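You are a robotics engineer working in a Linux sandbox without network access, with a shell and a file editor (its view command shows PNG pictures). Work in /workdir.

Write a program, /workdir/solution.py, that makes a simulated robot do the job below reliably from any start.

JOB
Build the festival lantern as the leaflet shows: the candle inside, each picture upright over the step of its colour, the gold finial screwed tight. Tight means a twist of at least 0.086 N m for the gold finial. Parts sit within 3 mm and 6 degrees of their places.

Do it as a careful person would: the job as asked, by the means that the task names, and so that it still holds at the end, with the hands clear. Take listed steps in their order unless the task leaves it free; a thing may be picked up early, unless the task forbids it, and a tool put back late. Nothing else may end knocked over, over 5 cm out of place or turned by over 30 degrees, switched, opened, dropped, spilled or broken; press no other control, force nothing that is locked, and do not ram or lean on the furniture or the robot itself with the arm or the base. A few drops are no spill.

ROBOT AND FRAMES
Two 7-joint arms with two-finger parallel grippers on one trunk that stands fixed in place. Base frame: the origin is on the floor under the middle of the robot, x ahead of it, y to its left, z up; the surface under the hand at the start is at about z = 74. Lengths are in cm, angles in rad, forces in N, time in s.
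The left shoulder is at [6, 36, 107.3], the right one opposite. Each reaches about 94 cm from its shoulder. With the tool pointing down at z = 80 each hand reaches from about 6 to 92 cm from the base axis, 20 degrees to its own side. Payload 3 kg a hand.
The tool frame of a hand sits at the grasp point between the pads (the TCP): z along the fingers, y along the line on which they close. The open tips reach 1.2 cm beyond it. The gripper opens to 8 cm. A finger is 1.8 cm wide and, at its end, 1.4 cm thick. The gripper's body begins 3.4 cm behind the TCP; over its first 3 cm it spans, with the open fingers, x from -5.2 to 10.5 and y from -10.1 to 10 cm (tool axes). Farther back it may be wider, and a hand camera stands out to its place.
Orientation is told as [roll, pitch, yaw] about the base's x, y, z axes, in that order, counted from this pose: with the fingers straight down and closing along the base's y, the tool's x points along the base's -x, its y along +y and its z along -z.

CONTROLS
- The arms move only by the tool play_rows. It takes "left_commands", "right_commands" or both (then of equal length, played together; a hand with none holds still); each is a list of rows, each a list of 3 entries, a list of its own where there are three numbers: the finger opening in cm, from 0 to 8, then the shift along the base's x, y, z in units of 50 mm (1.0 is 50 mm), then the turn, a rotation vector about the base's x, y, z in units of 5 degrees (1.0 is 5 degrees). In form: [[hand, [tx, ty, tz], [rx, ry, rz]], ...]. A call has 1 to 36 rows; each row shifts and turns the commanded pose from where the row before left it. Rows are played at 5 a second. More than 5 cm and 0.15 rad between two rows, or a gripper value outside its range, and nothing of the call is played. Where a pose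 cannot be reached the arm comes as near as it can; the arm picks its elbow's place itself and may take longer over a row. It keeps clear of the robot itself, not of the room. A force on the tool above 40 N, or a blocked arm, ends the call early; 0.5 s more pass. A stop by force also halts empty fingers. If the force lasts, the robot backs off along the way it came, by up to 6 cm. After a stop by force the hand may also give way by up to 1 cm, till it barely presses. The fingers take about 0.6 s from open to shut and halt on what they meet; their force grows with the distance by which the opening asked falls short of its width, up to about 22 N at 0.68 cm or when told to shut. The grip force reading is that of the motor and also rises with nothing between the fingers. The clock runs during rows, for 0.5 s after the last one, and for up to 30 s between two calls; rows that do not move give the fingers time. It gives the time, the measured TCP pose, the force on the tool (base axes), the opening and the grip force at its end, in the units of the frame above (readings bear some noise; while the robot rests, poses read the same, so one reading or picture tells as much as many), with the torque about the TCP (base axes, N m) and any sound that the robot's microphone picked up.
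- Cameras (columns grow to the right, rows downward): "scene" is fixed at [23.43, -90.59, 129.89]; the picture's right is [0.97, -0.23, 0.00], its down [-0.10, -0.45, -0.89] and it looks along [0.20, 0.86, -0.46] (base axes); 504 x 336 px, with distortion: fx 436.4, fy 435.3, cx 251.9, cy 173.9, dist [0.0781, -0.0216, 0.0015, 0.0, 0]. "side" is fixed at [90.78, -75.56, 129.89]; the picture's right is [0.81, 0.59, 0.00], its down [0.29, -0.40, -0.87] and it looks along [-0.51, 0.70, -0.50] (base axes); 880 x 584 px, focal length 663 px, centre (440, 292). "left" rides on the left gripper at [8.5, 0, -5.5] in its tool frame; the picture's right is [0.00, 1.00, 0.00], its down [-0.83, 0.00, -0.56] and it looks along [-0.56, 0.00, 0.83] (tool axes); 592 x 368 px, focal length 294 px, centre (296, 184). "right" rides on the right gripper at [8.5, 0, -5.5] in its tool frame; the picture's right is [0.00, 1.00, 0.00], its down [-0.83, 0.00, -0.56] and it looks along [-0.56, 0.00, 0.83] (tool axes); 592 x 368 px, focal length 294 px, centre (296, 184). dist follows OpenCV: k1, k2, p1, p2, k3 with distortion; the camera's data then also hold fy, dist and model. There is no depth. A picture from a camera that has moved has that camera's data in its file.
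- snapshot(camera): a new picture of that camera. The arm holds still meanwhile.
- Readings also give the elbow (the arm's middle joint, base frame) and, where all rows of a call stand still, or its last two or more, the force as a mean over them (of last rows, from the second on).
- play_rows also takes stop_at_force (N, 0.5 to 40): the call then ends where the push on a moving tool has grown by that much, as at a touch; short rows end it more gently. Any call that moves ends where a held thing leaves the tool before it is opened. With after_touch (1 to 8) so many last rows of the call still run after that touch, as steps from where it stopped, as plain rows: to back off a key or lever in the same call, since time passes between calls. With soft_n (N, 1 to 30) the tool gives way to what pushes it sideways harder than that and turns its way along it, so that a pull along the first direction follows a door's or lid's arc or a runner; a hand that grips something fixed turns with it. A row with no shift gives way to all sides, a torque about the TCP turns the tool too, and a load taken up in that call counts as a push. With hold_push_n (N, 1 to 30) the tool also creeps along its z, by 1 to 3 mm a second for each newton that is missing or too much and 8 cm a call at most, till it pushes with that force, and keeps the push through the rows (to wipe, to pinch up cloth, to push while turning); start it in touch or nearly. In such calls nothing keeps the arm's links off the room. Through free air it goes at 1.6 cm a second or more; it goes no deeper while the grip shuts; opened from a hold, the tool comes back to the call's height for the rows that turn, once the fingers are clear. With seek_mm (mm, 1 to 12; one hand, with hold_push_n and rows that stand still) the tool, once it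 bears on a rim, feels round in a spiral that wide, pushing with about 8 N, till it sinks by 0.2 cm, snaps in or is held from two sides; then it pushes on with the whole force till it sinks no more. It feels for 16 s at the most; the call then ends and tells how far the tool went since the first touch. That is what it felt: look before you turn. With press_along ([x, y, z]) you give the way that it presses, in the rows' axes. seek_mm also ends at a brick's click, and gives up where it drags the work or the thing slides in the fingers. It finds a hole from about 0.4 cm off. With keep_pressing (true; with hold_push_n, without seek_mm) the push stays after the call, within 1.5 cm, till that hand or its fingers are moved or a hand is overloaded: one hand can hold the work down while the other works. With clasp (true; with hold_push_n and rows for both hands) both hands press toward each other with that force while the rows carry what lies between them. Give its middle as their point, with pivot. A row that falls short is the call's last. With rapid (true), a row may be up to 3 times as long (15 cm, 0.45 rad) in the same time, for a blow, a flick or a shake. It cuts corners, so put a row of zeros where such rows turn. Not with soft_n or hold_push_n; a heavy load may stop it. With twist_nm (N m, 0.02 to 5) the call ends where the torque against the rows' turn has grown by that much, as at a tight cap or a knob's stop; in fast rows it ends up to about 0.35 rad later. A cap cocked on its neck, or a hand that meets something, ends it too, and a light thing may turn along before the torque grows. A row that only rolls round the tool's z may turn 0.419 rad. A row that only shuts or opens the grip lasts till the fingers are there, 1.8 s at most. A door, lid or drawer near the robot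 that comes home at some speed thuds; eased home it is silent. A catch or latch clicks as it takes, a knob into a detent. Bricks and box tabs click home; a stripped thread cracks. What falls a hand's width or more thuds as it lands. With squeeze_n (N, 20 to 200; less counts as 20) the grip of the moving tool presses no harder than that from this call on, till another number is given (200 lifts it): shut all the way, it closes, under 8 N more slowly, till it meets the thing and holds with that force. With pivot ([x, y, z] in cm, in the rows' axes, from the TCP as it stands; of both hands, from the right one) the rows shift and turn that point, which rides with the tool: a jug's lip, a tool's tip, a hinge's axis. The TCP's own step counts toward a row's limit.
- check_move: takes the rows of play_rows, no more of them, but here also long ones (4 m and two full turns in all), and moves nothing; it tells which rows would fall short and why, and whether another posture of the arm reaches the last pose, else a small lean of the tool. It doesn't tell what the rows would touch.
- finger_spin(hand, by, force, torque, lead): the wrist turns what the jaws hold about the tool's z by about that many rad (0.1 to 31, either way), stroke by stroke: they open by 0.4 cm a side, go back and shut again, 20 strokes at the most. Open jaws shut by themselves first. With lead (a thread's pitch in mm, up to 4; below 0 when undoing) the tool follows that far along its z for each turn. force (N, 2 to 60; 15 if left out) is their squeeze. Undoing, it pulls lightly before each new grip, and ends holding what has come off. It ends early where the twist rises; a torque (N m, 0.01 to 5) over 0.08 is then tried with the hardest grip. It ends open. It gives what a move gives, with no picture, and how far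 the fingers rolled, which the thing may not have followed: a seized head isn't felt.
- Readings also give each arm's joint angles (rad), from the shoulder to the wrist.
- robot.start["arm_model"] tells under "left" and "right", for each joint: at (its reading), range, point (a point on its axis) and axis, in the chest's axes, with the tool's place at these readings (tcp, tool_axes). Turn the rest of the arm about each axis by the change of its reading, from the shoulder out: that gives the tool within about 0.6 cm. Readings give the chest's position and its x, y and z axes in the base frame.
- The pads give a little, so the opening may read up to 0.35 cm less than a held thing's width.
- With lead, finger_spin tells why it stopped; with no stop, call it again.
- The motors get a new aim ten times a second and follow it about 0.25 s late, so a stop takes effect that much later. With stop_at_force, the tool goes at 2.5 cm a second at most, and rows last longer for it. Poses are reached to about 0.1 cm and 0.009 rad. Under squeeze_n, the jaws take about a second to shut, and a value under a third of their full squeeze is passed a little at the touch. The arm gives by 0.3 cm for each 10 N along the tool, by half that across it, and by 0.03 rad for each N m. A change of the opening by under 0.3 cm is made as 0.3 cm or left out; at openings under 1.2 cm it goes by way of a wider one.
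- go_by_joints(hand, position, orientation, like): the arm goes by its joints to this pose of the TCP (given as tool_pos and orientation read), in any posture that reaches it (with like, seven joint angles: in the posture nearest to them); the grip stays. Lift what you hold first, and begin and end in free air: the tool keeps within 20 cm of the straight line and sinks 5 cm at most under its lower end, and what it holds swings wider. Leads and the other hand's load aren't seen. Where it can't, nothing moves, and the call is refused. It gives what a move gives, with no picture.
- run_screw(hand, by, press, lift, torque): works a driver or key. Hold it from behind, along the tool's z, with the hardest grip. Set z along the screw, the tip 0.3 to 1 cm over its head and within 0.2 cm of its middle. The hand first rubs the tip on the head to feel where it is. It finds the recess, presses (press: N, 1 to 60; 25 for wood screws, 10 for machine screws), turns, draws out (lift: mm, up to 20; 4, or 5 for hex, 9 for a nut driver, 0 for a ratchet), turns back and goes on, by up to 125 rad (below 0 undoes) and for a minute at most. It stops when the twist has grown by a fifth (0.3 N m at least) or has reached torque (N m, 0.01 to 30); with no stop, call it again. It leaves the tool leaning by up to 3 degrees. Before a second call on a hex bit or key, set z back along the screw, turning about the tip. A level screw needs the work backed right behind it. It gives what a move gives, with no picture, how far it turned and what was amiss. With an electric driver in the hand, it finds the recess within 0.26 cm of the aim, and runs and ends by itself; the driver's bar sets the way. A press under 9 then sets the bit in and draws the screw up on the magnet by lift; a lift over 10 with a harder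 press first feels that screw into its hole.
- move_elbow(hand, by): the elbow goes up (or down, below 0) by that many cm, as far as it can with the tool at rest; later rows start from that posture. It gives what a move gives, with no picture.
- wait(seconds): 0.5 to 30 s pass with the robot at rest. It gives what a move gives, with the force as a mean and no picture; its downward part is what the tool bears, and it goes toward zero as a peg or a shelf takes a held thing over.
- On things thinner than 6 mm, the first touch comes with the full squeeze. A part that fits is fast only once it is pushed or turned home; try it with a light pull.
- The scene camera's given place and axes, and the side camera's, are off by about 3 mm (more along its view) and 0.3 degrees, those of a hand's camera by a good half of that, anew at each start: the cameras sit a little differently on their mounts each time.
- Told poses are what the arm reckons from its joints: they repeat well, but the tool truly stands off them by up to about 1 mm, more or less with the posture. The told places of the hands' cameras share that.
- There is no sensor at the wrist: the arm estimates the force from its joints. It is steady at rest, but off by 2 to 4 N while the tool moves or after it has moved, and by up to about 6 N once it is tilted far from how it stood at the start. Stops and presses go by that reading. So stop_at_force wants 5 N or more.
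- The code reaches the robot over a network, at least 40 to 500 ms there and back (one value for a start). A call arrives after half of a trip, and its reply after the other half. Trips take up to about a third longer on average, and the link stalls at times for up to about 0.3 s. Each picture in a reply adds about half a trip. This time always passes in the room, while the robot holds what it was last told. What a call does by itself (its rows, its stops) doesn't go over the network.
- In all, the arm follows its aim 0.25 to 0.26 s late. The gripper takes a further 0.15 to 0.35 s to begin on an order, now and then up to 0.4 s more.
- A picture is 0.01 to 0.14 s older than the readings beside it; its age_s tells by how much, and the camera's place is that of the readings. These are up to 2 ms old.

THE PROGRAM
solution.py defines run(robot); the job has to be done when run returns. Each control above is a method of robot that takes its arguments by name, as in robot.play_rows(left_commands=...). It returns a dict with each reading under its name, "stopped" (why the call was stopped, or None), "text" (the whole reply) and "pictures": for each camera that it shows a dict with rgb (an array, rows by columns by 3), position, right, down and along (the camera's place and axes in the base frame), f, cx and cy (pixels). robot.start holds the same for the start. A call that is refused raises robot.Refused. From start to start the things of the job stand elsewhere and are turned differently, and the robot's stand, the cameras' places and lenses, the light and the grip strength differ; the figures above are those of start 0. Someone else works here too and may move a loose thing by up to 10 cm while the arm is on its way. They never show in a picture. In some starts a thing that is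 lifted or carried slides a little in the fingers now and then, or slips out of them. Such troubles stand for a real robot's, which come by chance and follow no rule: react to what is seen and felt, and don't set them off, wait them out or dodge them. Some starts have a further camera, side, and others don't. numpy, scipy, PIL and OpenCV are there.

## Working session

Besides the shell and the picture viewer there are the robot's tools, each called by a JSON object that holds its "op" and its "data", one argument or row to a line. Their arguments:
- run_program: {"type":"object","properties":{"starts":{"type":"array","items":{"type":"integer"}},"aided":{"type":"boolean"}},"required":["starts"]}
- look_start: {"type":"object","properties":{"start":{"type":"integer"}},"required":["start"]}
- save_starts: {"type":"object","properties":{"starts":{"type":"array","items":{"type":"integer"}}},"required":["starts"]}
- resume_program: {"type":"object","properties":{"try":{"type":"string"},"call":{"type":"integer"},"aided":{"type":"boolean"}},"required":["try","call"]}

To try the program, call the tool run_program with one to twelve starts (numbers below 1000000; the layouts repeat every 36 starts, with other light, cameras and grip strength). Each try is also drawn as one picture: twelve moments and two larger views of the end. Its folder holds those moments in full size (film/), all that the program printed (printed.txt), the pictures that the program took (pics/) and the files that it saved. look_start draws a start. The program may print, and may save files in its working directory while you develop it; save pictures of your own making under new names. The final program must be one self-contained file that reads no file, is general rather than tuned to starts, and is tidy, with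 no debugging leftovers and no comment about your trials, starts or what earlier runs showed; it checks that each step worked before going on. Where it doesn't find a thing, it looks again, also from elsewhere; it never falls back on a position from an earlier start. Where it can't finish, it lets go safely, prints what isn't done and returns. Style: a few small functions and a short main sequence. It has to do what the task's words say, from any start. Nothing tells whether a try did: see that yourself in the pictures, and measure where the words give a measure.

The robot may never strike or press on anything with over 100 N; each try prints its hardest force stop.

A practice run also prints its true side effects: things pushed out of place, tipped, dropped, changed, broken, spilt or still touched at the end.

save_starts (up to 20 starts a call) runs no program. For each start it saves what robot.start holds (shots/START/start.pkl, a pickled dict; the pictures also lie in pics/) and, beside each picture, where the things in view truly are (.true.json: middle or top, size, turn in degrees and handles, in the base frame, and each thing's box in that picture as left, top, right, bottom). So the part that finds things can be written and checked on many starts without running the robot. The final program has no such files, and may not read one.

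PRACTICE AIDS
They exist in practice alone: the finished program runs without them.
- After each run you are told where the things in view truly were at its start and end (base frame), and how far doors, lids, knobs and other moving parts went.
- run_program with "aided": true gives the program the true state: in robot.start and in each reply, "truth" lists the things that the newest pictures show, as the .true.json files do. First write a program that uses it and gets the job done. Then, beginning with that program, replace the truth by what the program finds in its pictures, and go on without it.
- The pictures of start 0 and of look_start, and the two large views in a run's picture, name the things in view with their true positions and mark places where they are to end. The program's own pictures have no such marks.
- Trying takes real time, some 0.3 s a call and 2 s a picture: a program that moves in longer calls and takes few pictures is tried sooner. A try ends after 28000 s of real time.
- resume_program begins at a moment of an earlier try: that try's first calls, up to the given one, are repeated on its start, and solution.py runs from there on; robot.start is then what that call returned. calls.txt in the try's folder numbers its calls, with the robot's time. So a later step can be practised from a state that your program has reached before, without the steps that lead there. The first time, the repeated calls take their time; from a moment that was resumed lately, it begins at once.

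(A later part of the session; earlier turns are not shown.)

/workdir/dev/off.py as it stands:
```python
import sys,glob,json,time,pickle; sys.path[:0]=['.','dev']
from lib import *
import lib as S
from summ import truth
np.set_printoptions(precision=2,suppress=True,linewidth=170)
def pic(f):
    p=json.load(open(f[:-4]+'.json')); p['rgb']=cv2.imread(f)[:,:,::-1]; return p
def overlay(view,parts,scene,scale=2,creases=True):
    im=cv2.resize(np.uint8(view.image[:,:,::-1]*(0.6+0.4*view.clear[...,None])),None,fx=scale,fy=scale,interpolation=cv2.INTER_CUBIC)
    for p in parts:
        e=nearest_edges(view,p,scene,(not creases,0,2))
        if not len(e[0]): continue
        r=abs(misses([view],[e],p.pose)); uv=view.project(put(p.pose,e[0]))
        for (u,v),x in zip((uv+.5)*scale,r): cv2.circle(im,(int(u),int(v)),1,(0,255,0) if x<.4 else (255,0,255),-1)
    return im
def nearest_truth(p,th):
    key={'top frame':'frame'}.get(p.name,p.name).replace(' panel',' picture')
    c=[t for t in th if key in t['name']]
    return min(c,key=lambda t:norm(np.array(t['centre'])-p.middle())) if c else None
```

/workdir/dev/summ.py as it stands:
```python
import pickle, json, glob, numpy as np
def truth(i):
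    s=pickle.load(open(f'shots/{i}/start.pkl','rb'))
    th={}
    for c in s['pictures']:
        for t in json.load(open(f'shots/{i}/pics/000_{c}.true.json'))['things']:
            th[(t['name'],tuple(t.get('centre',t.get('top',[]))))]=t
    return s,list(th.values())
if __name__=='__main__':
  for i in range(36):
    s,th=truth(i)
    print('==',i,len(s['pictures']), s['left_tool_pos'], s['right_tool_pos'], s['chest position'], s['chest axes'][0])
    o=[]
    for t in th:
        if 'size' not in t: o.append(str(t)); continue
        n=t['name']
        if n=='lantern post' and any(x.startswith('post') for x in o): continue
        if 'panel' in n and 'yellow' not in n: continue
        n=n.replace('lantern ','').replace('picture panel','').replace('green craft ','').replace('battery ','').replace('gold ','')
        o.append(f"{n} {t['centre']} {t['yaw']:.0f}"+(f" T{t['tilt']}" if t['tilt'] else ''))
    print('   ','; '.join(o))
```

{"op": "run_program", "data": {
  "starts": [72,73,75,85,101,104,80,93],
  "aided": true
}}

```text
start 72: the program ran to its end; ended at 968 s after 434 calls; force stops 0; side effects: none; picture: runs/047_start72/film.png
truly, at the start (base frame, cm): lantern plinth middle [48.5, -6.2, 76.4], turned -90.0 degrees; battery candle middle [27.1, 20.7, 77.8], turned -80.0 degrees; lantern post middle [33.5, 26.3, 81.4], turned -90.0 degrees; lantern post middle [33.5, 20.3, 81.4], turned -90.0 degrees; lantern post middle [33.5, 14.3, 81.4], turned -90.0 degrees; lantern post middle [33.5, 8.3, 81.4], turned -90.0 degrees; yellow picture panel middle [32.5, -22.2, 80.4], turned 0.0 degrees; blue picture panel middle [32.5, -27.8, 80.4], turned 0.0 degrees; orange picture panel middle [32.5, -33.4, 80.4], turned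 0.0 degrees; purple picture panel middle [32.5, -39.0, 80.4], turned 0.0 degrees; top frame middle [50.5, 15.9, 79.3], turned 41.0 degrees; large roof middle [54.3, -27.9, 76.7], turned 132.0 degrees; small roof middle [51.2, 33.2, 76.2], turned -78.0 degrees; gold finial middle [24.1, -8.9, 76.2], turned 64.0 degrees; lantern leaflet middle [78.1, 18.6, 87.3], turned -82.0 degrees; green craft board middle [42.5, -6.2, 75.3], turned -90.0 degrees
truly, at the end (base frame, cm): lantern plinth middle [48.5, -6.2, 76.4], turned -90.0 degrees; battery candle middle [48.5, -6.2, 79.3], turned -23.0 degrees; lantern post middle [43.5, -1.2, 82.8], turned 179.0 degrees; lantern post middle [53.5, -1.2, 82.8], turned -91.0 degrees; lantern post middle [53.5, -11.2, 82.8], turned -91.0 degrees; lantern post middle [43.5, -11.1, 82.8], turned -91.0 degrees; yellow picture panel middle [43.5, -6.1, 82.8], turned 89.0 degrees; blue picture panel middle [48.5, -11.2, 82.8], turned -1.0 degrees; orange picture panel middle [53.5, -6.3, 82.8], turned 89.0 degrees; purple picture panel middle [48.6, -1.2, 82.8], turned -1.0 degrees; top frame middle [48.5, -6.2, 92.4], turned -1.0 degrees; large roof middle [48.5, -6.2, 91.1], turned 179.0 degrees; small roof middle [48.5, -6.1, 94.0], turned -91.0 degrees; gold finial middle [48.5, -6.2, 97.0], turned 132.0 degrees
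Setback: the post left the fingers.
Setback: the top frame left the fingers.
The lantern is built and the finial is tight.
cpu 137

start 73: the program ran to its end; ended at 838 s after 411 calls; force stops 0; side effects: none; picture: runs/047_start73/film.png
truly, at the start (base frame, cm): lantern plinth middle [40.0, -6.2, 76.4], turned -174.0 degrees; battery candle middle [23.2, -23.9, 77.1], turned -63.0 degrees; lantern post middle [32.9, 30.0, 81.4], turned -89.0 degrees; lantern post middle [33.0, 24.0, 81.4], turned -89.0 degrees; lantern post middle [33.1, 18.0, 81.4], turned -89.0 degrees; lantern post middle [33.2, 12.0, 81.4], turned -89.0 degrees; yellow picture panel middle [32.5, -18.5, 80.4], turned 1.0 degrees; blue picture panel middle [32.6, -24.1, 80.4], turned 1.0 degrees; orange picture panel middle [32.7, -29.7, 80.4], turned 1.0 degrees; purple picture panel middle [32.7, -35.3, 80.4], turned 1.0 degrees; top frame middle [47.6, 15.0, 79.3], turned -174.0 degrees; large roof middle [51.3, -30.0, 76.7], turned 4.0 degrees; small roof middle [54.3, 35.7, 76.4], turned 176.0 degrees; gold finial middle [25.4, 6.4, 76.8], turned 140.0 degrees; lantern leaflet middle [81.7, 16.1, 87.3], turned -75.0 degrees; green craft board middle [42.3, -2.4, 75.3], turned -89.0 degrees
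truly, at the end (base frame, cm): lantern plinth middle [40.0, -6.2, 76.4], turned -174.0 degrees; battery candle middle [40.0, -6.2, 79.3], turned -141.0 degrees; lantern post middle [44.5, -0.7, 82.8], turned -174.0 degrees; lantern post middle [34.5, -1.7, 82.8], turned -85.0 degrees; lantern post middle [45.5, -10.7, 82.8], turned -84.0 degrees; lantern post middle [35.5, -11.6, 82.8], turned -83.0 degrees; yellow picture panel middle [39.5, -1.2, 82.8], turned 6.0 degrees; blue picture panel middle [35.0, -6.7, 82.8], turned 96.0 degrees; orange picture panel middle [40.4, -11.1, 82.8], turned 6.0 degrees; purple picture panel middle [45.0, -5.7, 82.8], turned 96.0 degrees; top frame middle [40.0, -6.2, 92.4], turned -174.0 degrees; large roof middle [40.0, -6.2, 91.1], turned 6.0 degrees; small roof middle [40.0, -6.3, 94.0], turned -174.0 degrees; gold finial middle [40.0, -6.2, 97.0], turned 87.0 degrees; yellow t-shirt middle [61.6, -51.1, 75.2], its own corners (two of the hem, then the upper outer ends) [[49.1, -44.0, 74.2], [50.4, -43.7, 75.2], [59.2, -52.2, 75.6], [59.7, -53.8, 74.5]], the middle of its top edge [51.9, -58.3, 74.9], 25% lying open
Setback: the fingers do not get round the large roof.
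The lantern is built and the finial is tight.
cpu 88

start 75: the program ran to its end; ended at 908 s after 434 calls; force stops 0; side effects: none; picture: runs/047_start75/film.png
truly, at the start (base frame, cm): lantern plinth middle [47.8, -5.9, 76.4], turned -90.0 degrees; battery candle middle [26.3, -5.5, 77.8], turned -118.0 degrees; lantern post middle [32.8, 26.5, 81.4], turned -90.0 degrees; lantern post middle [32.8, 20.5, 81.4], turned -90.0 degrees; lantern post middle [32.8, 14.5, 81.4], turned -90.0 degrees; lantern post middle [32.8, 8.5, 81.4], turned -90.0 degrees; yellow picture panel middle [31.9, -22.0, 80.4], turned 0.0 degrees; blue picture panel middle [31.9, -27.6, 80.4], turned 0.0 degrees; orange picture panel middle [31.9, -33.2, 80.4], turned 0.0 degrees; purple picture panel middle [31.9, -38.8, 80.4], turned 0.0 degrees; top frame middle [50.3, 11.9, 79.3], turned -90.0 degrees; large roof middle [48.3, -26.8, 76.7], turned 29.0 degrees; small roof middle [48.8, 26.0, 76.6], turned 81.0 degrees; gold finial middle [28.7, 3.6, 76.8], turned -117.0 degrees; lantern leaflet middle [80.1, 17.1, 87.3], turned -86.0 degrees; green craft board middle [41.8, -6.0, 75.3], turned -90.0 degrees
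truly, at the end (base frame, cm): lantern plinth middle [47.8, -6.0, 76.4], turned -90.0 degrees; battery candle middle [47.9, -5.9, 79.3], turned -143.0 degrees; lantern post middle [52.8, -0.9, 82.8], turned -90.0 degrees; lantern post middle [42.9, -1.0, 82.8], turned -92.0 degrees; lantern post middle [52.8, -11.0, 82.8], turned -90.0 degrees; lantern post middle [42.9, -11.0, 82.8], turned -89.0 degrees; yellow picture panel middle [42.8, -5.9, 82.8], turned 90.0 degrees; blue picture panel middle [47.8, -10.9, 82.8], turned 0.0 degrees; orange picture panel middle [52.9, -6.0, 82.8], turned 90.0 degrees; purple picture panel middle [47.8, -0.9, 82.8], turned 0.0 degrees; top frame middle [47.9, -5.9, 92.4], turned -89.0 degrees; large roof middle [47.9, -6.0, 91.1], turned 91.0 degrees; small roof middle [48.7, 25.8, 76.6], turned 78.0 degrees; gold finial middle [47.9, -5.9, 97.0], turned -116.0 degrees; yellow t-shirt middle [61.6, -56.1, 75.2], its own corners (two of the hem, then the upper outer ends) [[49.1, -49.0, 74.2], [50.4, -48.7, 75.2], [59.2, -57.2, 75.6], [59.7, -58.8, 74.5]], the middle of its top edge [51.9, -63.3, 74.9], 25% lying open
Setback: the post left the fingers.
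Setback: the small roof left the fingers.
Setback: the small roof left the fingers.
The lantern is built and the finial is tight.
cpu 145

start 85: the program ran to its end; ended at 846 s after 435 calls; force stops 0; side effects: none; picture: runs/047_start85/film.png
truly, at the start (base frame, cm): lantern plinth middle [50.9, 1.2, 76.4], turned -114.0 degrees; battery candle middle [30.9, 25.3, 77.8], turned -26.0 degrees; lantern post middle [38.5, 36.3, 81.4], turned -90.0 degrees; lantern post middle [38.5, 30.3, 81.4], turned -90.0 degrees; lantern post middle [38.5, 24.3, 81.4], turned -90.0 degrees; lantern post middle [38.5, 18.3, 81.4], turned -90.0 degrees; yellow picture panel middle [37.5, -12.2, 80.4], turned 0.0 degrees; blue picture panel middle [37.5, -17.8, 80.4], turned 0.0 degrees; orange picture panel middle [37.5, -23.4, 80.4], turned 0.0 degrees; purple picture panel middle [37.5, -29.0, 80.4], turned 0.0 degrees; top frame middle [56.0, 21.6, 79.3], turned -90.0 degrees; large roof middle [59.2, -20.5, 76.7], turned -16.0 degrees; small roof middle [55.9, 38.2, 76.6], turned 14.0 degrees; gold finial middle [28.8, -20.7, 75.6], turned -108.0 degrees; lantern leaflet middle [83.3, 25.4, 87.3], turned -100.0 degrees; yellow t-shirt middle [66.6, -46.1, 75.2], its own corners (two of the hem, then the upper outer ends) [[54.1, -39.0, 74.2], [55.4, -38.7, 75.2], [64.2, -47.2, 75.6], [64.7, -48.8, 74.5]], the middle of its top edge [56.9, -53.3, 74.9], 25% lying open
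truly, at the end (base frame, cm): lantern plinth middle [50.9, 1.2, 76.4], turned -115.0 degrees; battery candle middle [50.9, 1.2, 79.3], turned 73.0 degrees; lantern post middle [48.5, 7.9, 82.8], turned 156.0 degrees; lantern post middle [57.5, 3.7, 82.8], turned -115.0 degrees; lantern post middle [44.3, -1.2, 82.8], turned -115.0 degrees; lantern post middle [53.4, -5.4, 82.8], turned -116.0 degrees; yellow picture panel middle [46.4, 3.4, 82.8], turned 65.0 degrees; blue picture panel middle [48.8, -3.3, 82.8], turned 154.0 degrees; orange picture panel middle [55.4, -0.9, 82.8], turned 65.0 degrees; top frame middle [50.9, 1.2, 92.4], turned -115.0 degrees; large roof middle [50.9, 1.2, 91.1], turned -25.0 degrees; small roof middle [50.9, 1.2, 94.0], turned -26.0 degrees; gold finial middle [50.9, 1.2, 97.0], turned -58.0 degrees
Setback: the lantern is not where it was.
The lantern is built and the finial is tight.
cpu 106

start 101: the program ran to its end; ended at 821 s after 396 calls; force stops 0; side effects: none; picture: runs/047_start101/film.png
truly, at the start (base frame, cm): lantern plinth middle [47.2, -4.2, 76.4], turned -89.0 degrees; battery candle middle [25.5, 21.3, 77.8], turned 109.0 degrees; lantern post middle [31.6, 28.0, 81.4], turned -89.0 degrees; lantern post middle [31.7, 22.0, 81.4], turned -89.0 degrees; lantern post middle [31.8, 16.0, 81.4], turned -89.0 degrees; lantern post middle [31.9, 10.0, 81.4], turned -89.0 degrees; yellow picture panel middle [31.5, -20.5, 80.4], turned 1.0 degrees; blue picture panel middle [31.6, -26.1, 80.4], turned 1.0 degrees; orange picture panel middle [31.7, -31.7, 80.4], turned 1.0 degrees; purple picture panel middle [31.9, -37.3, 80.4], turned 1.0 degrees; top frame middle [49.3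, 13.7, 79.3], turned -89.0 degrees; large roof middle [48.2, -29.6, 76.7], turned 97.0 degrees; small roof middle [42.3, 29.5, 76.6], turned 13.0 degrees; gold finial middle [27.9, 0.8, 76.8], turned -48.0 degrees; lantern leaflet middle [81.7, 13.6, 87.3], turned -81.0 degrees; green craft board middle [41.2, -4.3, 75.3], turned -89.0 degrees
truly, at the end (base frame, cm): lantern plinth middle [47.2, -4.2, 76.4], turned -89.0 degrees; battery candle middle [47.2, -4.2, 79.3], turned -158.0 degrees; lantern post middle [52.1, 0.9, 82.8], turned 180.0 degrees; lantern post middle [42.1, 0.8, 82.8], turned -179.0 degrees; lantern post middle [52.3, -9.1, 82.8], turned -90.0 degrees; lantern post middle [42.3, -9.2, 82.8], turned -90.0 degrees; yellow picture panel middle [42.2, -4.3, 82.8], turned 90.0 degrees; blue picture panel middle [47.2, -9.2, 82.8], turned 0.0 degrees; orange picture panel middle [52.2, -4.2, 82.8], turned 90.0 degrees; purple picture panel middle [47.1, 0.8, 82.8], turned 0.0 degrees; top frame middle [47.2, -4.2, 92.4], turned -89.0 degrees; large roof middle [47.2, -4.2, 91.1], turned 90.0 degrees; small roof middle [47.2, -4.1, 94.0], turned 0.0 degrees; gold finial middle [47.2, -4.2, 97.0], turned -62.0 degrees
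The lantern is built and the finial is tight.
cpu 72

start 104: the program ran to its end; ended at 962 s after 437 calls; force stops 0; side effects: none; picture: runs/047_start104/film.png
truly, at the start (base frame, cm): lantern plinth middle [47.6, -0.5, 76.4], turned -91.0 degrees; battery candle middle [31.4, 23.8, 77.8], turned 90.0 degrees; lantern post middle [38.8, 34.9, 81.4], turned -92.0 degrees; lantern post middle [38.7, 28.9, 81.4], turned -92.0 degrees; lantern post middle [38.5, 22.9, 81.4], turned -92.0 degrees; lantern post middle [38.4, 16.9, 81.4], turned -92.0 degrees; yellow picture panel middle [36.5, -13.5, 80.4], turned -2.0 degrees; blue picture panel middle [36.4, -19.1, 80.4], turned -2.0 degrees; orange picture panel middle [36.2, -24.7, 80.4], turned -2.0 degrees; purple picture panel middle [36.1, -30.3, 80.4], turned -2.0 degrees; top frame middle [55.9, 19.8, 79.3], turned -92.0 degrees; large roof middle [52.4, -24.1, 76.7], turned 13.0 degrees; small roof middle [47.4, 40.4, 76.4], turned -31.0 degrees; gold finial middle [31.7, 4.2, 76.8], turned 49.0 degrees; lantern leaflet middle [78.7, 35.9, 87.3], turned -97.0 degrees; green craft board middle [47.0, 2.2, 75.3], turned -92.0 degrees
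truly, at the end (base frame, cm): lantern plinth middle [47.6, -0.5, 76.4], turned -91.0 degrees; battery candle middle [47.6, -0.5, 79.3], turned 152.0 degrees; lantern post middle [42.7, 4.6, 82.8], turned -92.0 degrees; lantern post middle [52.7, 4.4, 82.8], turned 179.0 degrees; lantern post middle [42.5, -5.4, 82.8], turned -92.0 degrees; lantern post middle [52.5, -5.6, 82.8], turned -93.0 degrees; yellow picture panel middle [42.6, -0.3, 82.8], turned 88.0 degrees; blue picture panel middle [47.6, -5.5, 82.8], turned -2.0 degrees; orange picture panel middle [52.6, -0.6, 82.8], turned 88.0 degrees; purple picture panel middle [47.7, 4.5, 82.8], turned 178.0 degrees; top frame middle [47.6, -0.5, 92.4], turned -92.0 degrees; large roof middle [47.5, -0.5, 91.1], turned -2.0 degrees; small roof middle [47.5, -0.5, 94.0], turned -2.0 degrees; gold finial middle [47.6, -0.5, 97.0], turned -58.0 degrees
Setback: the post left the fingers.
Setback: the small roof left the fingers.
The lantern is built and the finial is tight.
cpu 119

start 80: the program ran to its end; ended at 886 s after 437 calls; force stops 0; side effects: none; picture: runs/047_start80/film.png
truly, at the start (base frame, cm): lantern plinth middle [69.7, -4.2, 76.4], turned 70.0 degrees; battery candle middle [44.8, -1.4, 77.8], turned 93.0 degrees; lantern post middle [53.7, 29.7, 81.4], turned -92.0 degrees; lantern post middle [53.5, 23.7, 81.4], turned -92.0 degrees; lantern post middle [53.3, 17.7, 81.4], turned -92.0 degrees; lantern post middle [53.1, 11.7, 81.4], turned -92.0 degrees; yellow picture panel middle [51.2, -18.8, 80.4], turned -2.0 degrees; blue picture panel middle [51.0, -24.4, 80.4], turned -2.0 degrees; orange picture panel middle [50.9, -30.0, 80.4], turned -2.0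 degrees; purple picture panel middle [50.7, -35.6, 80.4], turned -2.0 degrees; top frame middle [70.7, 14.5, 79.3], turned -92.0 degrees; large roof middle [71.8, -29.3, 76.7], turned 71.0 degrees; small roof middle [62.5, 30.4, 76.6], turned -118.0 degrees; gold finial middle [47.4, 5.4, 76.8], turned 84.0 degrees; green craft board middle [61.7, -3.1, 75.3], turned -92.0 degrees; lantern leaflet middle [93.4, 24.9, 87.3], turned -88.0 degrees
truly, at the end (base frame, cm): lantern plinth middle [69.6, -4.2, 76.4], turned 70.0 degrees; battery candle middle [69.7, -4.2, 79.3], turned 123.0 degrees; lantern post middle [66.7, 2.3, 82.8], turned -110.0 degrees; lantern post middle [76.1, -1.3, 82.8], turned -19.0 degrees; lantern post middle [63.2, -7.2, 82.8], turned -112.0 degrees; lantern post middle [72.6, -10.7, 82.8], turned -110.0 degrees; yellow picture panel middle [74.3, -6.0, 82.8], turned 70.0 degrees; blue picture panel middle [71.4, 0.4, 82.8], turned 159.0 degrees; orange picture panel middle [64.9, -2.6, 82.8], turned 71.0 degrees; purple picture panel middle [68.0, -9.0, 82.8], turned -19.0 degrees; top frame middle [69.6, -4.2, 92.4], turned -20.0 degrees; large roof middle [69.7, -4.1, 91.1], turned 70.0 degrees; small roof middle [69.7, -4.2, 94.0], turned -110.0 degrees; gold finial middle [69.6, -4.2, 97.0], turned 80.0 degrees
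Setback: the right arm was stopped on its way.
Setback: the large roof left the fingers.
Setback: the finial is not where it was.
The lantern is built and the finial is tight.
cpu 109

start 93: the program ran to its end; ended at 1180 s after 512 calls; force stops 0; side effects: none; picture: runs/047_start93/film.png
truly, at the start (base frame, cm): lantern plinth middle [68.5, -1.2, 76.4], turned -90.0 degrees; battery candle middle [43.6, -9.7, 76.7], turned -74.0 degrees; lantern post middle [53.5, 31.3, 81.4], turned -90.0 degrees; lantern post middle [53.5, 25.3, 81.4], turned -90.0 degrees; lantern post middle [53.5, 19.3, 81.4], turned -90.0 degrees; lantern post middle [53.5, 13.3, 81.4], turned -90.0 degrees; yellow picture panel middle [52.5, -17.2, 80.4], turned 0.0 degrees; blue picture panel middle [52.5, -22.8, 80.4], turned 0.0 degrees; orange picture panel middle [52.5, -28.4, 80.4], turned 0.0 degrees; purple picture panel middle [52.5, -34.0, 80.4], turned 0.0 degrees; top frame middle [71.0, 16.6, 79.3], turned -90.0 degrees; large roof middle [73.6, -21.1, 76.7], turned 89.0 degrees; small roof middle [73.4, 37.8, 76.3], turned -154.0 degrees; gold finial middle [44.0, 18.8, 76.2], turned -84.0 degrees; green craft board middle [62.5, -1.2, 75.3], turned -90.0 degrees; lantern leaflet middle [95.7, 27.1, 87.3], turned -103.0 degrees
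truly, at the end (base frame, cm): lantern plinth middle [68.5, -1.2, 76.4], turned -90.0 degrees; battery candle middle [68.5, -1.2, 79.3], turned -12.0 degrees; lantern post middle [73.5, 3.7, 82.8], turned -1.0 degrees; lantern post middle [63.5, 3.8, 82.8], turned -92.0 degrees; lantern post middle [73.4, -6.3, 82.8], turned 179.0 degrees; lantern post middle [63.4, -6.2, 82.8], turned -90.0 degrees; yellow picture panel middle [63.4, -1.1, 82.8], turned 90.0 degrees; blue picture panel middle [68.4, -6.2, 82.8], turned -1.0 degrees; orange picture panel middle [73.5, -1.3, 82.8], turned 89.0 degrees; purple picture panel middle [68.5, 3.8, 82.8], turned 0.0 degrees; top frame middle [68.5, -1.2, 92.4], turned -1.0 degrees; large roof middle [68.5, -1.3, 91.1], turned 89.0 degrees; small roof middle [68.5, -1.2, 94.0], turned 89.0 degrees; gold finial middle [68.5, -1.2, 97.0], turned 114.0 degrees
Setback: the lantern is not where it was.
Setback: the lantern is not where it was.
Setback: the lantern is not where it was.
Setback: the lantern is not where it was.
The lantern is built and the finial is tight.
cpu 165
```

```bash
cd /workdir; grep -n "large roof\|small roof\|Setback\|checkpoint" runs/047_start75/log.txt | cut -c1-210 | tail -n 50
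```

```text
7:   [14] search large roof 1.58 at [ 48.466 -26.822  76.996] tilt 0.4 yaw 28.9 | err [ 0.17 -0.02  0.3 ] yaw -0.1 tilt 0.4/0
9:   [14] search small roof 1.36 at [48.931 25.748 76.869] tilt 0.3 yaw 80.9 | err [ 0.13 -0.25  0.27] yaw -0.1 tilt 0.3/0
20:=== checkpoint 14 survey
33:=== checkpoint 36 candle
47:=== checkpoint 60 post
56:Setback: the post left the fingers.
61:   [82] search large roof 1.62 at [ 48.424 -26.839  76.981] tilt 0.1 yaw 28.5 | err [ 0.12 -0.04  0.28] yaw -0.5 tilt 0.1/0
63:   [82] search small roof 1.38 at [48.905 25.774 76.809] tilt 0.3 yaw 80.6 | err [ 0.11 -0.23  0.21] yaw -0.4 tilt 0.3/0
72:=== checkpoint 82 survey
87:=== checkpoint 108 post
101:=== checkpoint 131 post
115:=== checkpoint 154 post
135:=== checkpoint 183 purple panel
158:=== checkpoint 213 orange panel
180:=== checkpoint 245 blue panel
202:=== checkpoint 276 yellow panel
221:=== checkpoint 303 top frame
222:[305] plan large roof: right take [ 48.4 -26.8  78.6] lean 0 yaw 28 strain 0.0 give [48.  -6.2 93.7] lean 0 yaw 90 strain 0.0
225:   [311] search large roof 1.62 at [ 48.437 -26.774  76.811] tilt 0.1 yaw 28.7 | err [0.14 0.03 0.11] yaw -0.3 tilt 0.1/0
226:   [315] fit large roof d=[-0.012 -0.011  0.011 -0.001 -0.002 -0.002] out=0.83/146 det=0.70/244 | err [0.13 0.01 0.12] yaw -0.4 tilt 0.1/0
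227:   [318] fit large roof (held) d=[-0.092 -0.007 -0.06  -0.003 -0.002 -0.009] out=0.86/141 det=0.78/203 | err [0.07 0.08 0.1 ] yaw -0.5 tilt 0.5/0
229:   [321] fit large roof (held) d=[ 0.015  0.002 -0.     0.001  0.     0.002] out=0.83/139 det=0.75/203 | err [0.1  0.08 0.1 ] yaw -0.1 tilt 0.4/0
234:   [329] fit large roof d=[ 0.    -0.003  0.001  0.001  0.    -0.001] out=0.77/201 det=0.85/272 | err [0.06 0.07 0.14] yaw -0.1 tilt 0.1/0
235:[329] check_seated large roof [ 0.04  -0.006  0.058  0.001  0.     0.001]
236:=== checkpoint 329 large roof
237:[331] plan small roof: left take [48.9 25.8 78.2] lean 0 yaw -99 strain 0.1 give [48.  -5.9 96. ] lean 0 yaw -90 strain 0.0
240:   [337] search small roof 1.49 at [48.842 25.842 76.664] tilt 0.1 yaw -9.4 | err [ 0.04 -0.16  0.06] yaw -0.4 tilt 0.1/0
241:   [341] fit small roof d=[ 0.007 -0.004 -0.024  0.001 -0.004 -0.   ] out=0.85/118 det=0.70/224 | err [ 0.04 -0.16  0.04] yaw -0.4 tilt 0.2/0
242:   [343] fit small roof d=[-0.003 -0.017 -0.006  0.001 -0.006 -0.001] out=0.81/120 det=0.67/225 | err [ 0.02 -0.15  0.03] yaw -0.5 tilt 0.3/0
243:   [346] fit small roof (held) d=[-0.028  0.014 -0.004  0.005 -0.005  0.001] out=0.82/105 det=0.80/180 | err [ 0.11 -0.14  0.11] yaw -0.3 tilt 0.7/0
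246:[347] line_up SETBACK the small roof left the fingers
247:[347] install SETBACK the small roof left the fingers
248:Setback: the small roof left the fingers.
250:   [356] fit small roof d=[-0.028  0.005  0.018 -0.001 -0.002 -0.   ] out=0.00/0 det=0.14/812 | err [ -0.61 -31.8   17.67] yaw 12.2 tilt 0.1/0
251:   [356] search small roof 1.38 at [48.77  25.618 76.717] tilt 0.2 yaw 78.5 | err [ 0.17 -0.18  0.12] yaw 0.5 tilt 0.2/0
253:=== checkpoint 356 survey
254:   [361] search small roof 1.47 at [48.689 25.699 76.636] tilt 0.1 yaw -11.7 | err [ 0.09 -0.1   0.04] yaw 0.3 tilt 0.1/0
255:[361] inspect small roof at [48.689 25.699 76.636] tilt 0 slope 90 board [42.129 -6.132 75.069  0.001  0.002  0.003] | err [ 0.09 -0.1   0.04] yaw 0.3 tilt 0.0/0
256:[362] plan small roof: left take [48.7 25.7 78. ] lean 0 yaw -102 strain 0.1 give [48.  -6.  96.1] lean 0 yaw -90 strain 0.0
259:   [368] search small roof 1.48 at [48.66  25.694 76.643] tilt 0.2 yaw -11.7 | err [ 0.06 -0.11  0.04] yaw 0.3 tilt 0.2/0
260:   [372] fit small roof d=[-0.045 -0.047 -0.001 -0.001 -0.003 -0.004] out=0.83/120 det=0.69/226 | err [ 0.03 -0.05  0.04] yaw 0.1 tilt 0.2/0
261:   [375] fit small roof (held) d=[-0.101  0.014 -2.005 -0.    -0.002 -0.001] out=0.80/126 det=0.79/234 | err [ 0.01 -0.12  0.04] yaw 0.3 tilt 0.5/0
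264:[376] line_up SETBACK the small roof left the fingers
265:[376] install SETBACK the small roof left the fingers
266:Setback: the small roof left the fingers.
268:   [385] fit small roof d=[ 0.007 -0.096  0.354 -0.     0.008  0.002] out=0.96/121 det=0.27/981 | err [ -0.82 -31.83  17.96] yaw 12.1 tilt 0.3/0
270:=== checkpoint 385 survey
285:=== checkpoint 414 finial
```

```bash
cd /workdir && for s in 73 85 80 93; do echo "== $s"; grep -B7 "^Setback" runs/047_start$s/log.txt | grep -v "install SETBACK\|approach SETBACK" | cut -c1-230; done
```

```text
== 73
[286] plan large roof: right take [ 51.4 -30.   78.5] lean 0 yaw 94 strain 0.1 give [39.8 -6.4 93.6] lean 0 yaw 96 strain 0.0
   [288] fit lantern d=[-0.183 -0.344  0.172 -0.006  0.002  0.003] out=0.86/228 det=0.79/470 | err [-4.42 -5.34  3.02] yaw 0.0 tilt 0.2/0
   [288] fit top frame d=[-0.042 -0.042 -0.084  0.006  0.001 -0.001] out=0.84/121 det=0.83/242 | err [ 0.07  0.2  -0.01] yaw 0.1 tilt 0.1/0
   [292] search large roof 1.64 at [ 51.299 -29.951  76.729] tilt 0.2 yaw 94.0 | err [-0.    0.05  0.03] yaw -0.0 tilt 0.2/0
   [296] fit large roof d=[-0.031  0.398  0.057 -0.003  0.     0.049] out=0.03/131 det=0.20/231 | err [ 4.4  -6.21  0.09] yaw 2.8 tilt 0.2/0
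[298] pick SETBACK the fingers do not get round the large roof
Setback: the fingers do not get round the large roof.
== 85
   [303] fit large roof d=[-0.023 -0.003 -0.018 -0.001  0.003 -0.003] out=0.79/126 det=0.65/223 | err [0.05 0.04 0.07] yaw -0.0 tilt 0.2/0
   [306] fit large roof (held) d=[ 0.125  0.009 -0.025  0.002  0.001  0.001] out=0.94/125 det=0.73/186 | err [0.03 0.03 0.14] yaw 0.1 tilt 0.4/0
[306] pick gap 3.55 force 32.0
   [309] fit large roof (held) d=[-0.004 -0.005 -0.004 -0.     0.001  0.   ] out=0.82/123 det=0.72/187 | err [-0.01 -0.01  0.07] yaw 0.3 tilt 0.4/0
   [309] fit lantern d=[-0.    -0.026 -0.003 -0.     0.    -0.004] out=0.00/2 det=1.00/2 | err [-6.52 -2.45  3.09] yaw 1.2 tilt 0.0/0
[309] line_up SETBACK the lantern is not where it was
Setback: the lantern is not where it was.
== 80
   [292] search large roof 1.66 at [ 71.902 -29.338  76.745] tilt 0.2 yaw 160.6 | err [ 0.1  -0.04  0.05] yaw -0.4 tilt 0.2/0
   [296] fit large roof d=[-0.033  0.001  0.091 -0.003  0.004  0.001] out=0.92/131 det=0.75/230 | err [ 0.09 -0.06  0.14] yaw -0.4 tilt 0.3/0
   [299] fit large roof (held) d=[-0.147 -0.01   0.068  0.002  0.001 -0.002] out=0.89/132 det=0.74/188 | err [ 0.08 -0.03  0.12] yaw -0.5 tilt 0.4/0
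[299] pick gap 3.55 force 33.1
   [300] STOP stopped in row 8 (right hand): the held thing left the tool; the commanded pose is now the [([0.2, 0.2, -0.3], [71.84, -29.24, 100.55])] None
[300] line_up SETBACK the right arm was stopped on its way
Setback: the right arm was stopped on its way.
[301] set_down SETBACK the large roof left the fingers
Setback: the large roof left the fingers.
--
   [375] fit small roof d=[-0.011 -0.045 -0.04   0.003  0.002  0.001] out=0.80/50 det=0.84/270 | err [-0.07 -0.06 -0.07] yaw -0.3 tilt 0.4/0
[375] check_seated small roof [-0.043  0.095  0.084  0.004  0.002  0.009]
=== checkpoint 375 small roof
[377] plan finial: right take [47.6  5.4 76.8] lean 0 yaw 92 strain 0.3 give [69.4 -4.3 97.6] lean 0 yaw 70 strain 0.2
   [381] swing right [21.72, -20.99, 131.8] moved 0.05
   [382] search finial 0.81 at [47.647  5.476 76.705] tilt 0.1 yaw 89.4 | err [-3.55  3.98 -0.1 ] yaw 7.4 tilt 0.1/0
Setback: the finial is not where it was.
== 93
[284] pick gap 3.56 force 35.9
   [287] fit large roof (held) d=[ 0.009  0.011 -0.011  0.001 -0.001 -0.001] out=0.86/134 det=0.73/197 | err [ 0.05 -0.1   0.02] yaw -0.3 tilt 0.4/0
   [287] fit lantern d=[-0.104  0.124 -0.092  0.     0.001 -0.022] out=0.17/25 det=0.66/53 | err [-4.82 -4.91  2.96] yaw 0.5 tilt 0.2/0
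   [289] fit lantern d=[ 0.016  0.022  0.017 -0.    -0.    -0.006] out=0.46/8 det=0.72/40 | err [-4.92  4.98  3.07] yaw -1.5 tilt 0.2/0
   [291] fit lantern d=[-0.173 -0.062  0.005 -0.     0.001  0.007] out=0.13/26 det=0.61/46 | err [-5.   -4.84  3.06] yaw 2.2 tilt 0.2/0
[291] line_up SETBACK the lantern is not where it was
Setback: the lantern is not where it was.
--
   [328] fit large roof (held) d=[ 0.031  0.007  0.031 -0.002 -0.006  0.001] out=0.87/94 det=0.61/168 | err [ 0.04 -0.02  0.08] yaw -0.2 tilt 0.5/0
[328] pick gap 3.56 force 35.9
   [331] fit large roof (held) d=[ 0.015 -0.001 -0.027  0.002  0.004  0.001] out=0.71/118 det=0.52/193 | err [ 0.08 -0.07 -0.  ] yaw -0.3 tilt 0.6/0
   [331] fit lantern d=[-0.  0.  0. -0. -0.  0.] out=0.00/0 det=0.00/0 | err [-4.93  4.95  3.12] yaw -1.3 tilt 0.1/0
   [333] fit lantern d=[-0.  0.  0. -0. -0.  0.] out=0.00/1 det=0.00/1 | err [-4.93  4.95  3.12] yaw -1.3 tilt 0.1/0
[333] line_up SETBACK the lantern is not where it was
Setback: the lantern is not where it was.
--
[440] lower left 0.22 f [-1.3  1.9  5.7] posts [0, 0, 0, 0]
   [443] fit finial d=[ 0.022  0.033  0.403 -0.006 -0.005 -0.012] out=0.95/105 det=0.79/232 | err [-0.02  0.18 -0.12] yaw -36.5 tilt 0.4/0
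[443] check_seated finial [-0.016 -0.009  0.598 -0.006 -0.005 -0.037]
=== checkpoint 443 finial
   [448] fit lantern d=[-0.187  0.029  0.168  0.001  0.    -0.001] out=0.50/504 det=0.35/1342 | err [-4.9  -4.68  4.2 ] yaw 0.5 tilt 0.4/0
[448] confirm SETBACK the lantern is not where it was
[448] tighten SETBACK the lantern is not where it was
Setback: the lantern is not where it was.
--
   [471] fit finial d=[ 0.011 -0.009  0.02  -0.001 -0.    -0.002] out=0.96/119 det=0.74/246 | err [ 0.03 -0.02  0.03] yaw 1.7 tilt 0.0/0
   [474] fit finial (held) d=[ 0.088  0.001 -0.028  0.002  0.006 -0.   ] out=0.93/84 det=0.62/191 | err [ 0.06 -0.08  0.03] yaw 2.2 tilt 0.6/0
[474] pick gap 2.4 force 35.8
   [477] fit finial (held) d=[-0.011 -0.006  0.015  0.005 -0.006  0.001] out=0.92/80 det=0.66/190 | err [ 0.08 -0.02  0.04] yaw 2.2 tilt 1.1/1
   [477] fit lantern d=[ 0.222  0.268  0.011  0.003 -0.003  0.019] out=0.09/153 det=0.19/396 | err [-4.7   4.77  2.92] yaw 0.1 tilt 0.1/0
[477] line_up SETBACK the lantern is not where it was
Setback: the lantern is not where it was.
```

```bash
cd /workdir && ls dev; cat dev/fake.py; cat dev/ed.py; sed -n 1,40p dev/ov.py 2>/dev/null; grep -n "" runs/047_start93/log.txt | tail -n 62 | cut -c1-190
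```

```text
a.png
b.png
base.py
c.png
cams.py
corners.npy
dbg.py
dims.py
dims2.py
dims3.py
drops.py
e1.py
e2.py
ed.py
fake.py
fixL0.pkl
fixR0.pkl
hd.py
inhand.py
lib.py
m.py
m_scene0.png
m_scene1.png
m_scene2.png
m_side0.png
m_side1.png
m_side2.png
mc.py
mont.py
off.py
pancrop.py
plans.py
resurvey.py
sh.py
simu.py
summ.py
t1.py
t2.py
t3.py
t4.py
t5.py
t6.py
t7.py
t_a.py
t_b.py
t_c.py
t_dr.py
t_drop.py
t_res.py
t_run.py
t_survey.py
tv.py
vis.py
x.py
xp.py
y.py
z.py
from off import *
class Fake:
    Refused=KeyError
    def __init__(s,n=7): s.start=pickle.load(open(f'shots/{n}/start.pkl','rb'))
    def check_move(s,**k): return {'text':''}
def job_at(run,ck,n=7):
    j=Job(Fake(n)); c=pickle.load(open(glob.glob(f'runs/{run}*')[0]+f'/ck{ck:04d}.pkl','rb'))
    for p,(a,b,st) in zip([j.plinth]+j.parts,c['poses']): p.pose,p.seated,p.home=a,b,st
    for a,x in zip(j.arms,c['corr']): a.correction=x
    j.board.pose=c.get('board')
    j.park=lambda but=None:None
    return j
def sub(f,a,b):
    f={'g':'src/1_geometry.py','v':'src/2_vision.py','a':'src/3_arm.py','j':'src/4_job.py','d':'dev/dbg.py'}.get(f,f)
    s=open(f).read(); assert s.count(a)==1,(s.count(a),a); open(f,'w').write(s.replace(a,b))
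def func(f,name,new):
    import re
    f={'g':'src/1_geometry.py','v':'src/2_vision.py','a':'src/3_arm.py','j':'src/4_job.py','d':'dev/dbg.py'}.get(f,f)
    L=open(f).read().split('\n'); i=[k for k,l in enumerate(L) if re.match(rf'\s*def {name}\(',l)]; assert len(i)==1,(name,i); i=i[0]
    ind=len(L[i])-len(L[i].lstrip()); j=i+1
    while j<len(L) and (not L[j].strip() or len(L[j])-len(L[j].lstrip())>ind): j+=1
    while not L[j-1].strip(): j-=1
    L[i:j]=new.strip('\n').split('\n') if new.strip() else []
    open(f,'w').write('\n'.join(L))
270:   [408] fit lantern d=[ 0.006 -0.004 -0.039 -0.001 -0.    -0.001] out=0.76/81 det=0.89/81 | err [-4.9  -4.87  2.95] yaw 0.5 tilt 0.2/0
271:   [410] fit lantern d=[ 0.035 -0.001 -0.027 -0.001 -0.     0.   ] out=0.78/80 det=0.90/80 | err [-4.9  -4.9   2.96] yaw 0.5 tilt 0.2/0
272:   [412] fit lantern d=[ 0.002 -0.016 -0.033 -0.001  0.     0.001] out=0.74/81 det=0.85/81 | err [-4.91 -4.87  2.95] yaw 0.5 tilt 0.2/0
273:[412] line_up off [ 0.052 -0.055  4.505  0.002  0.002 -0.004] f [-1.4  1.2  0.2]
274:[415] lower left 0.11 f [-0.9  1.2  3.6] posts [0, 0, 0, 0]
275:   [418] fit small roof d=[ 0.058 -0.021 -0.006  0.001  0.005 -0.004] out=0.00/0 det=0.80/271 | err [ 0.04  0.12 -0.13] yaw -0.1 tilt 0.2/0
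276:[418] check_seated small roof [ 0.021 -0.064 -0.061  0.001  0.005 -0.029]
277:=== checkpoint 418 small roof
278:   [422] search finial 1.61 at [43.868 18.928 76.071] tilt 26.8 yaw -136.7 | err [-0.03  0.13 -0.13] yaw 37.3 tilt 26.8/27
279:[422] inspect finial at [43.868 18.928 76.071] tilt 27 slope 77 board [62.485 -1.219 75.147  0.     0.004 -0.001] | err [-0.03  0.13 -0.13] yaw -38.0 tilt 26.8/27
280:[423] plan finial: left take [43.7 18.9 76.3] lean 12 yaw -2 strain 0.6 give [68.6 -1.  97.7] lean 15 yaw -152 strain 1.0
281:   [427] search finial 1.63 at [43.964 18.965 76.132] tilt 28.0 yaw -94.5 | err [ 0.06  0.16 -0.07] yaw -10.5 tilt 28.0/27
282:   [431] fit finial d=[-0.019  0.025  0.019 -0.002  0.     0.006] out=0.96/110 det=0.69/238 | err [ 0.04  0.19 -0.06] yaw -5.5 tilt 28.0/27
283:   [434] fit finial (held) d=[ 0.108  0.004  0.026 -0.001  0.013 -0.   ] out=0.92/70 det=0.65/179 | err [ 0.01  0.09 -0.05] yaw -5.8 tilt 27.4/27
284:[434] pick gap 2.4 force 36.3
285:   [437] fit finial (held) d=[-0.01   0.005  0.073  0.001 -0.017 -0.001] out=0.92/66 det=0.59/176 | err [-0.03  0.11 -0.  ] yaw -6.2 tilt 1.5/1
286:   [437] fit lantern d=[-0.066 -0.031 -0.032  0.001  0.006 -0.   ] out=0.89/131 det=0.58/336 | err [-4.95 -4.87  2.95] yaw 0.5 tilt 0.3/0
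287:   [439] fit lantern d=[-0.036  0.018 -0.025  0.     0.003  0.001] out=0.88/132 det=0.61/307 | err [-4.93 -4.86  2.93] yaw 0.6 tilt 0.4/0
288:[439] line_up off [-0.03  -0.059  1.719 -0.001 -0.003 -0.005] f [-1.2  1.5 -0.1]
289:[440] lower left 0.22 f [-1.3  1.9  5.7] posts [0, 0, 0, 0]
290:   [443] fit finial d=[ 0.022  0.033  0.403 -0.006 -0.005 -0.012] out=0.95/105 det=0.79/232 | err [-0.02  0.18 -0.12] yaw -36.5 tilt 0.4/0
291:[443] check_seated finial [-0.016 -0.009  0.598 -0.006 -0.005 -0.037]
292:=== checkpoint 443 finial
293:   [448] fit lantern d=[-0.187  0.029  0.168  0.001  0.    -0.001] out=0.50/504 det=0.35/1342 | err [-4.9  -4.68  4.2 ] yaw 0.5 tilt 0.4/0
294:[448] confirm SETBACK the lantern is not where it was
295:[448] tighten SETBACK the lantern is not where it was
296:Setback: the lantern is not where it was.
297:   [458] search lantern 0.94 at [68.574 -1.246 86.815] tilt 0.4 yaw -90.0 | err [-4.93 -5.05  4.01] yaw 1.0 tilt 0.4/0
298:   [458] search finial 1.22 at [68.669 -1.206 97.501] tilt 4.0 yaw -86.0 | err [ 0.07  0.09 -0.1 ] yaw -30.0 tilt 4.0/0
299:=== checkpoint 458 survey
300:   [462] search finial 1.37 at [68.596 -1.319 97.628] tilt 3.6 yaw -85.6 | err [-0.   -0.02  0.03] yaw -29.6 tilt 3.6/0
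301:[462] inspect finial at [68.596 -1.319 97.628] tilt 0 slope 90 board [62.485 -1.219 75.147  0.     0.004 -0.001] | err [-0.   -0.02  0.03] yaw -29.6 tilt 0.0/0
302:[463] plan finial: right take [68.6 -1.3 97.8] lean 7 yaw 34 strain 0.2 give [68.6 -1.3 97.6] lean 8 yaw 60 strain 0.1
303:   [467] search finial 1.45 at [68.612 -1.322 97.611] tilt 0.1 yaw 35.8 | err [ 0.01 -0.02  0.01] yaw 1.8 tilt 0.1/0
304:   [471] fit finial d=[ 0.011 -0.009  0.02  -0.001 -0.    -0.002] out=0.96/119 det=0.74/246 | err [ 0.03 -0.02  0.03] yaw 1.7 tilt 0.0/0
305:   [474] fit finial (held) d=[ 0.088  0.001 -0.028  0.002  0.006 -0.   ] out=0.93/84 det=0.62/191 | err [ 0.06 -0.08  0.03] yaw 2.2 tilt 0.6/0
306:[474] pick gap 2.4 force 35.8
307:   [477] fit finial (held) d=[-0.011 -0.006  0.015  0.005 -0.006  0.001] out=0.92/80 det=0.66/190 | err [ 0.08 -0.02  0.04] yaw 2.2 tilt 1.1/1
308:   [477] fit lantern d=[ 0.222  0.268  0.011  0.003 -0.003  0.019] out=0.09/153 det=0.19/396 | err [-4.7   4.77  2.92] yaw 0.1 tilt 0.1/0
309:[477] line_up SETBACK the lantern is not where it was
310:[477] install SETBACK the lantern is not where it was
311:Setback: the lantern is not where it was.
312:   [479] fit finial (held) d=[ 0.01   0.003 -0.01  -0.006  0.004 -0.   ] out=0.94/83 det=0.61/190 | err [ 0.06 -0.07  0.05] yaw 1.9 tilt 0.6/0
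313:[482] lower left -0.08 f [1.3 1.  2.8] posts [0, 0, 0, 0]
314:[484] set_down done
315:   [494] search lantern 0.78 at [68.485 -1.15  85.709] tilt 0.2 yaw -90.1 | err [ 4.99 -4.95  2.91] yaw -1.1 tilt 0.2/0
316:   [494] fit finial d=[-0.061 -0.026  0.365  0.001 -0.001 -0.001] out=0.85/379 det=0.67/846 | err [-0.02  0.19 -0.13] yaw -34.1 tilt 0.1/0
317:=== checkpoint 494 survey
318:   [498] fit lantern d=[ 0.217  0.108  0.155  0.003 -0.001 -0.021] out=0.51/526 det=0.46/1383 | err [-4.94  4.94  4.16] yaw -2.3 tilt 0.1/0
319:   [498] fit finial d=[-0.029 -0.001  0.423  0.005 -0.001 -0.007] out=0.89/201 det=0.68/478 | err [ 0.04 -0.04  0.09] yaw -35.6 tilt 0.3/0
320:[498] confirm finial [-0.03  -0.001  0.673  0.005 -0.001 -0.007]
321:   [502] fit finial d=[-0.032  0.003 -0.048  0.     0.001 -0.004] out=0.88/112 det=0.68/242 | err [ 0.05 -0.01  0.04] yaw -35.9 tilt 0.1/0
322:[503] finger_spin None 18.151 7 [[68.39, -1.38, 97.58], [2.4, 1.1, 0.6]]
323:[504] finger_spin None 15.708 6 [[68.37, -1.4, 97.3], [-0.6, 0.4, 0.3]]
324:   [505] STOP the twist at the wrist rose to the torque asked for [] None
325:[505] finger_spin the twist at the wrist rose to the torque asked for 4.294 4 [[68.38, -1.37, 97.24], [0.7, 0.9, -0.1]]
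326:   [511] fit lantern d=[-0.031 -0.082  0.067 -0.001 -0.001 -0.001] out=0.83/534 det=0.76/1381 | err [-4.91  4.99  4.23] yaw -0.3 tilt 0.0/0
327:   [511] fit finial d=[ 0.002  0.002 -0.2    0.009  0.006 -0.004] out=0.89/200 det=0.84/486 | err [-0.02 -0.13  0.13] yaw -25.5 tilt 0.6/0
328:[511] confirm finial [ 0.002  0.002  0.05   0.009  0.006 -0.004]
329:[511] tighten tight [ 0.002  0.002  0.05   0.009  0.006 -0.004]
330:The lantern is built and the finial is tight.
331:cpu 165
```

```bash
cd /workdir && cat dev/off.py dev/sh.py dev/resurvey.py
```

```text
import sys,glob,json,time,pickle; sys.path[:0]=['.','dev']
from lib import *
import lib as S
from summ import truth
np.set_printoptions(precision=2,suppress=True,linewidth=170)
def pic(f):
    p=json.load(open(f[:-4]+'.json')); p['rgb']=cv2.imread(f)[:,:,::-1]; return p
def overlay(view,parts,scene,scale=2,creases=True):
    im=cv2.resize(np.uint8(view.image[:,:,::-1]*(0.6+0.4*view.clear[...,None])),None,fx=scale,fy=scale,interpolation=cv2.INTER_CUBIC)
    for p in parts:
        e=nearest_edges(view,p,scene,(not creases,0,2))
        if not len(e[0]): continue
        r=abs(misses([view],[e],p.pose)); uv=view.project(put(p.pose,e[0]))
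        for (u,v),x in zip((uv+.5)*scale,r): cv2.circle(im,(int(u),int(v)),1,(0,255,0) if x<.4 else (255,0,255),-1)
    return im
def nearest_truth(p,th):
    key={'top frame':'frame'}.get(p.name,p.name).replace(' panel',' picture')
    c=[t for t in th if key in t['name']]
    return min(c,key=lambda t:norm(np.array(t['centre'])-p.middle())) if c else None
# sh.py run out scale call[:k][:crop]...  overlay of the fits made at a call
from off import *
def load(run,n,k=-1):
    shots=pickle.load(open(f'{run}/shots.pkl','rb')); s=shots[n][k]
    plinth,parts=make_kit(); allp=[plinth]+parts
    for p,x in zip(allp,s['poses']): p.pose=x
    views=[]
    for v,c in zip(s['views'],s['corr']):
        p,g=pickle.load(open(f'{run}/v{v:04d}.pkl','rb')); views.append(View(p,g,c))
    return s,allp[s['i']],views,[p for p in allp if p.pose is not None]
def crop(view,part,scene,size=640,raw=False,margin=15):
    uv=view.project(part.corners()); H,W=view.clear.shape
    x0,y0=np.maximum(uv.min(0)-margin,0).astype(int); x1,y1=np.minimum(uv.max(0)+margin,(W,H)).astype(int)
    if x1-x0<10 or y1-y0<10: x0,y0,x1,y1=0,0,W,H
    sc=max(1,min(8,int(size/max(x1-x0,y1-y0))))
    im=overlay(view,[] if raw else [part],scene,sc)
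    return im[y0*sc:y1*sc,x0*sc:x1*sc]
def sheet(ims,out,cols):
    H=max(i.shape[0] for i in ims);W=max(i.shape[1] for i in ims)
    ims=[np.pad(i,((0,H-i.shape[0]+2),(0,W-i.shape[1]+2),(0,0))) for i in ims]
    while len(ims)%cols: ims.append(np.zeros_like(ims[0]))
    cv2.imwrite(out,np.vstack([np.hstack(ims[r:r+cols]) for r in range(0,len(ims),cols)]))
if __name__=='__main__':
    run=glob.glob(f'runs/{sys.argv[1]}*')[0]; ims=[]
    for a in sys.argv[4:]:
        a=a.split(':'); s,part,views,scene=load(run,int(a[0]),int(a[1]) if len(a)>1 and a[1] else -1)
        for v in views:
            mode=a[2] if len(a)>2 else ''
            im=overlay(v,[part] if mode=='f' else scene if mode=='a' else [],scene,max(1,int(sys.argv[3])//592)) if mode in('f','a','w') else crop(v,part,scene,int(sys.argv[3]),mode=='r')
            im=np.ascontiguousarray(im); cv2.putText(im,f'{a[0]} {part.name}',(3,14),0,.5,(255,255,255),1,cv2.LINE_AA); ims.append(im)
    sheet(ims,'dev/a.png',int(sys.argv[2]))
# resurvey.py run ckpt_before ckpt_survey: repeats a survey offline
from fake import *
import re
def replay(run,before,n):
    d=glob.glob(f'runs/{run}*')[0]
    j=job_at(run,before or n)
    if not before:
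        for p in [j.plinth]+j.parts: p.pose=None
    ns=sorted(k for k in (int(f[-8:-4]) for f in glob.glob(d+'/v*.pkl')) if k<=n)[-4:]
    pics=[pickle.load(open(f'{d}/v{k:04d}.pkl','rb')) for k in ns]
    it=iter(pics); j.travel=lambda a,g:None
    for a in j.arms: a.look=lambda a=a:View(*next(it),a.correction)
    th={}
    for p,g in pics:
        t=p.get('truth') or []; t=t['things'] if isinstance(t,dict) else t
        for x in t: th[x['name'],tuple(x.get('centre',()))]=x
    return j,list(th.values())
if __name__=='__main__':
    j,th=replay(sys.argv[1],int(sys.argv[2]),int(sys.argv[3])); s0=S.search
    def s1(part,*a,**k):
        t=time.time(); r=s0(part,*a,**k); x=nearest_truth(part,th)
        print(f'{part.name:13s} {r:.2f} {time.time()-t:.1f}s tilt {np.degrees(tilt_of(part.pose)):.1f}',(part.middle()-x['centre'],x['tilt']) if x else ''); return r
    S.search=s1
    try: j.survey()
    except Setback as e: print(e)
    print([p.name for p in j.parts if p.seated])
```

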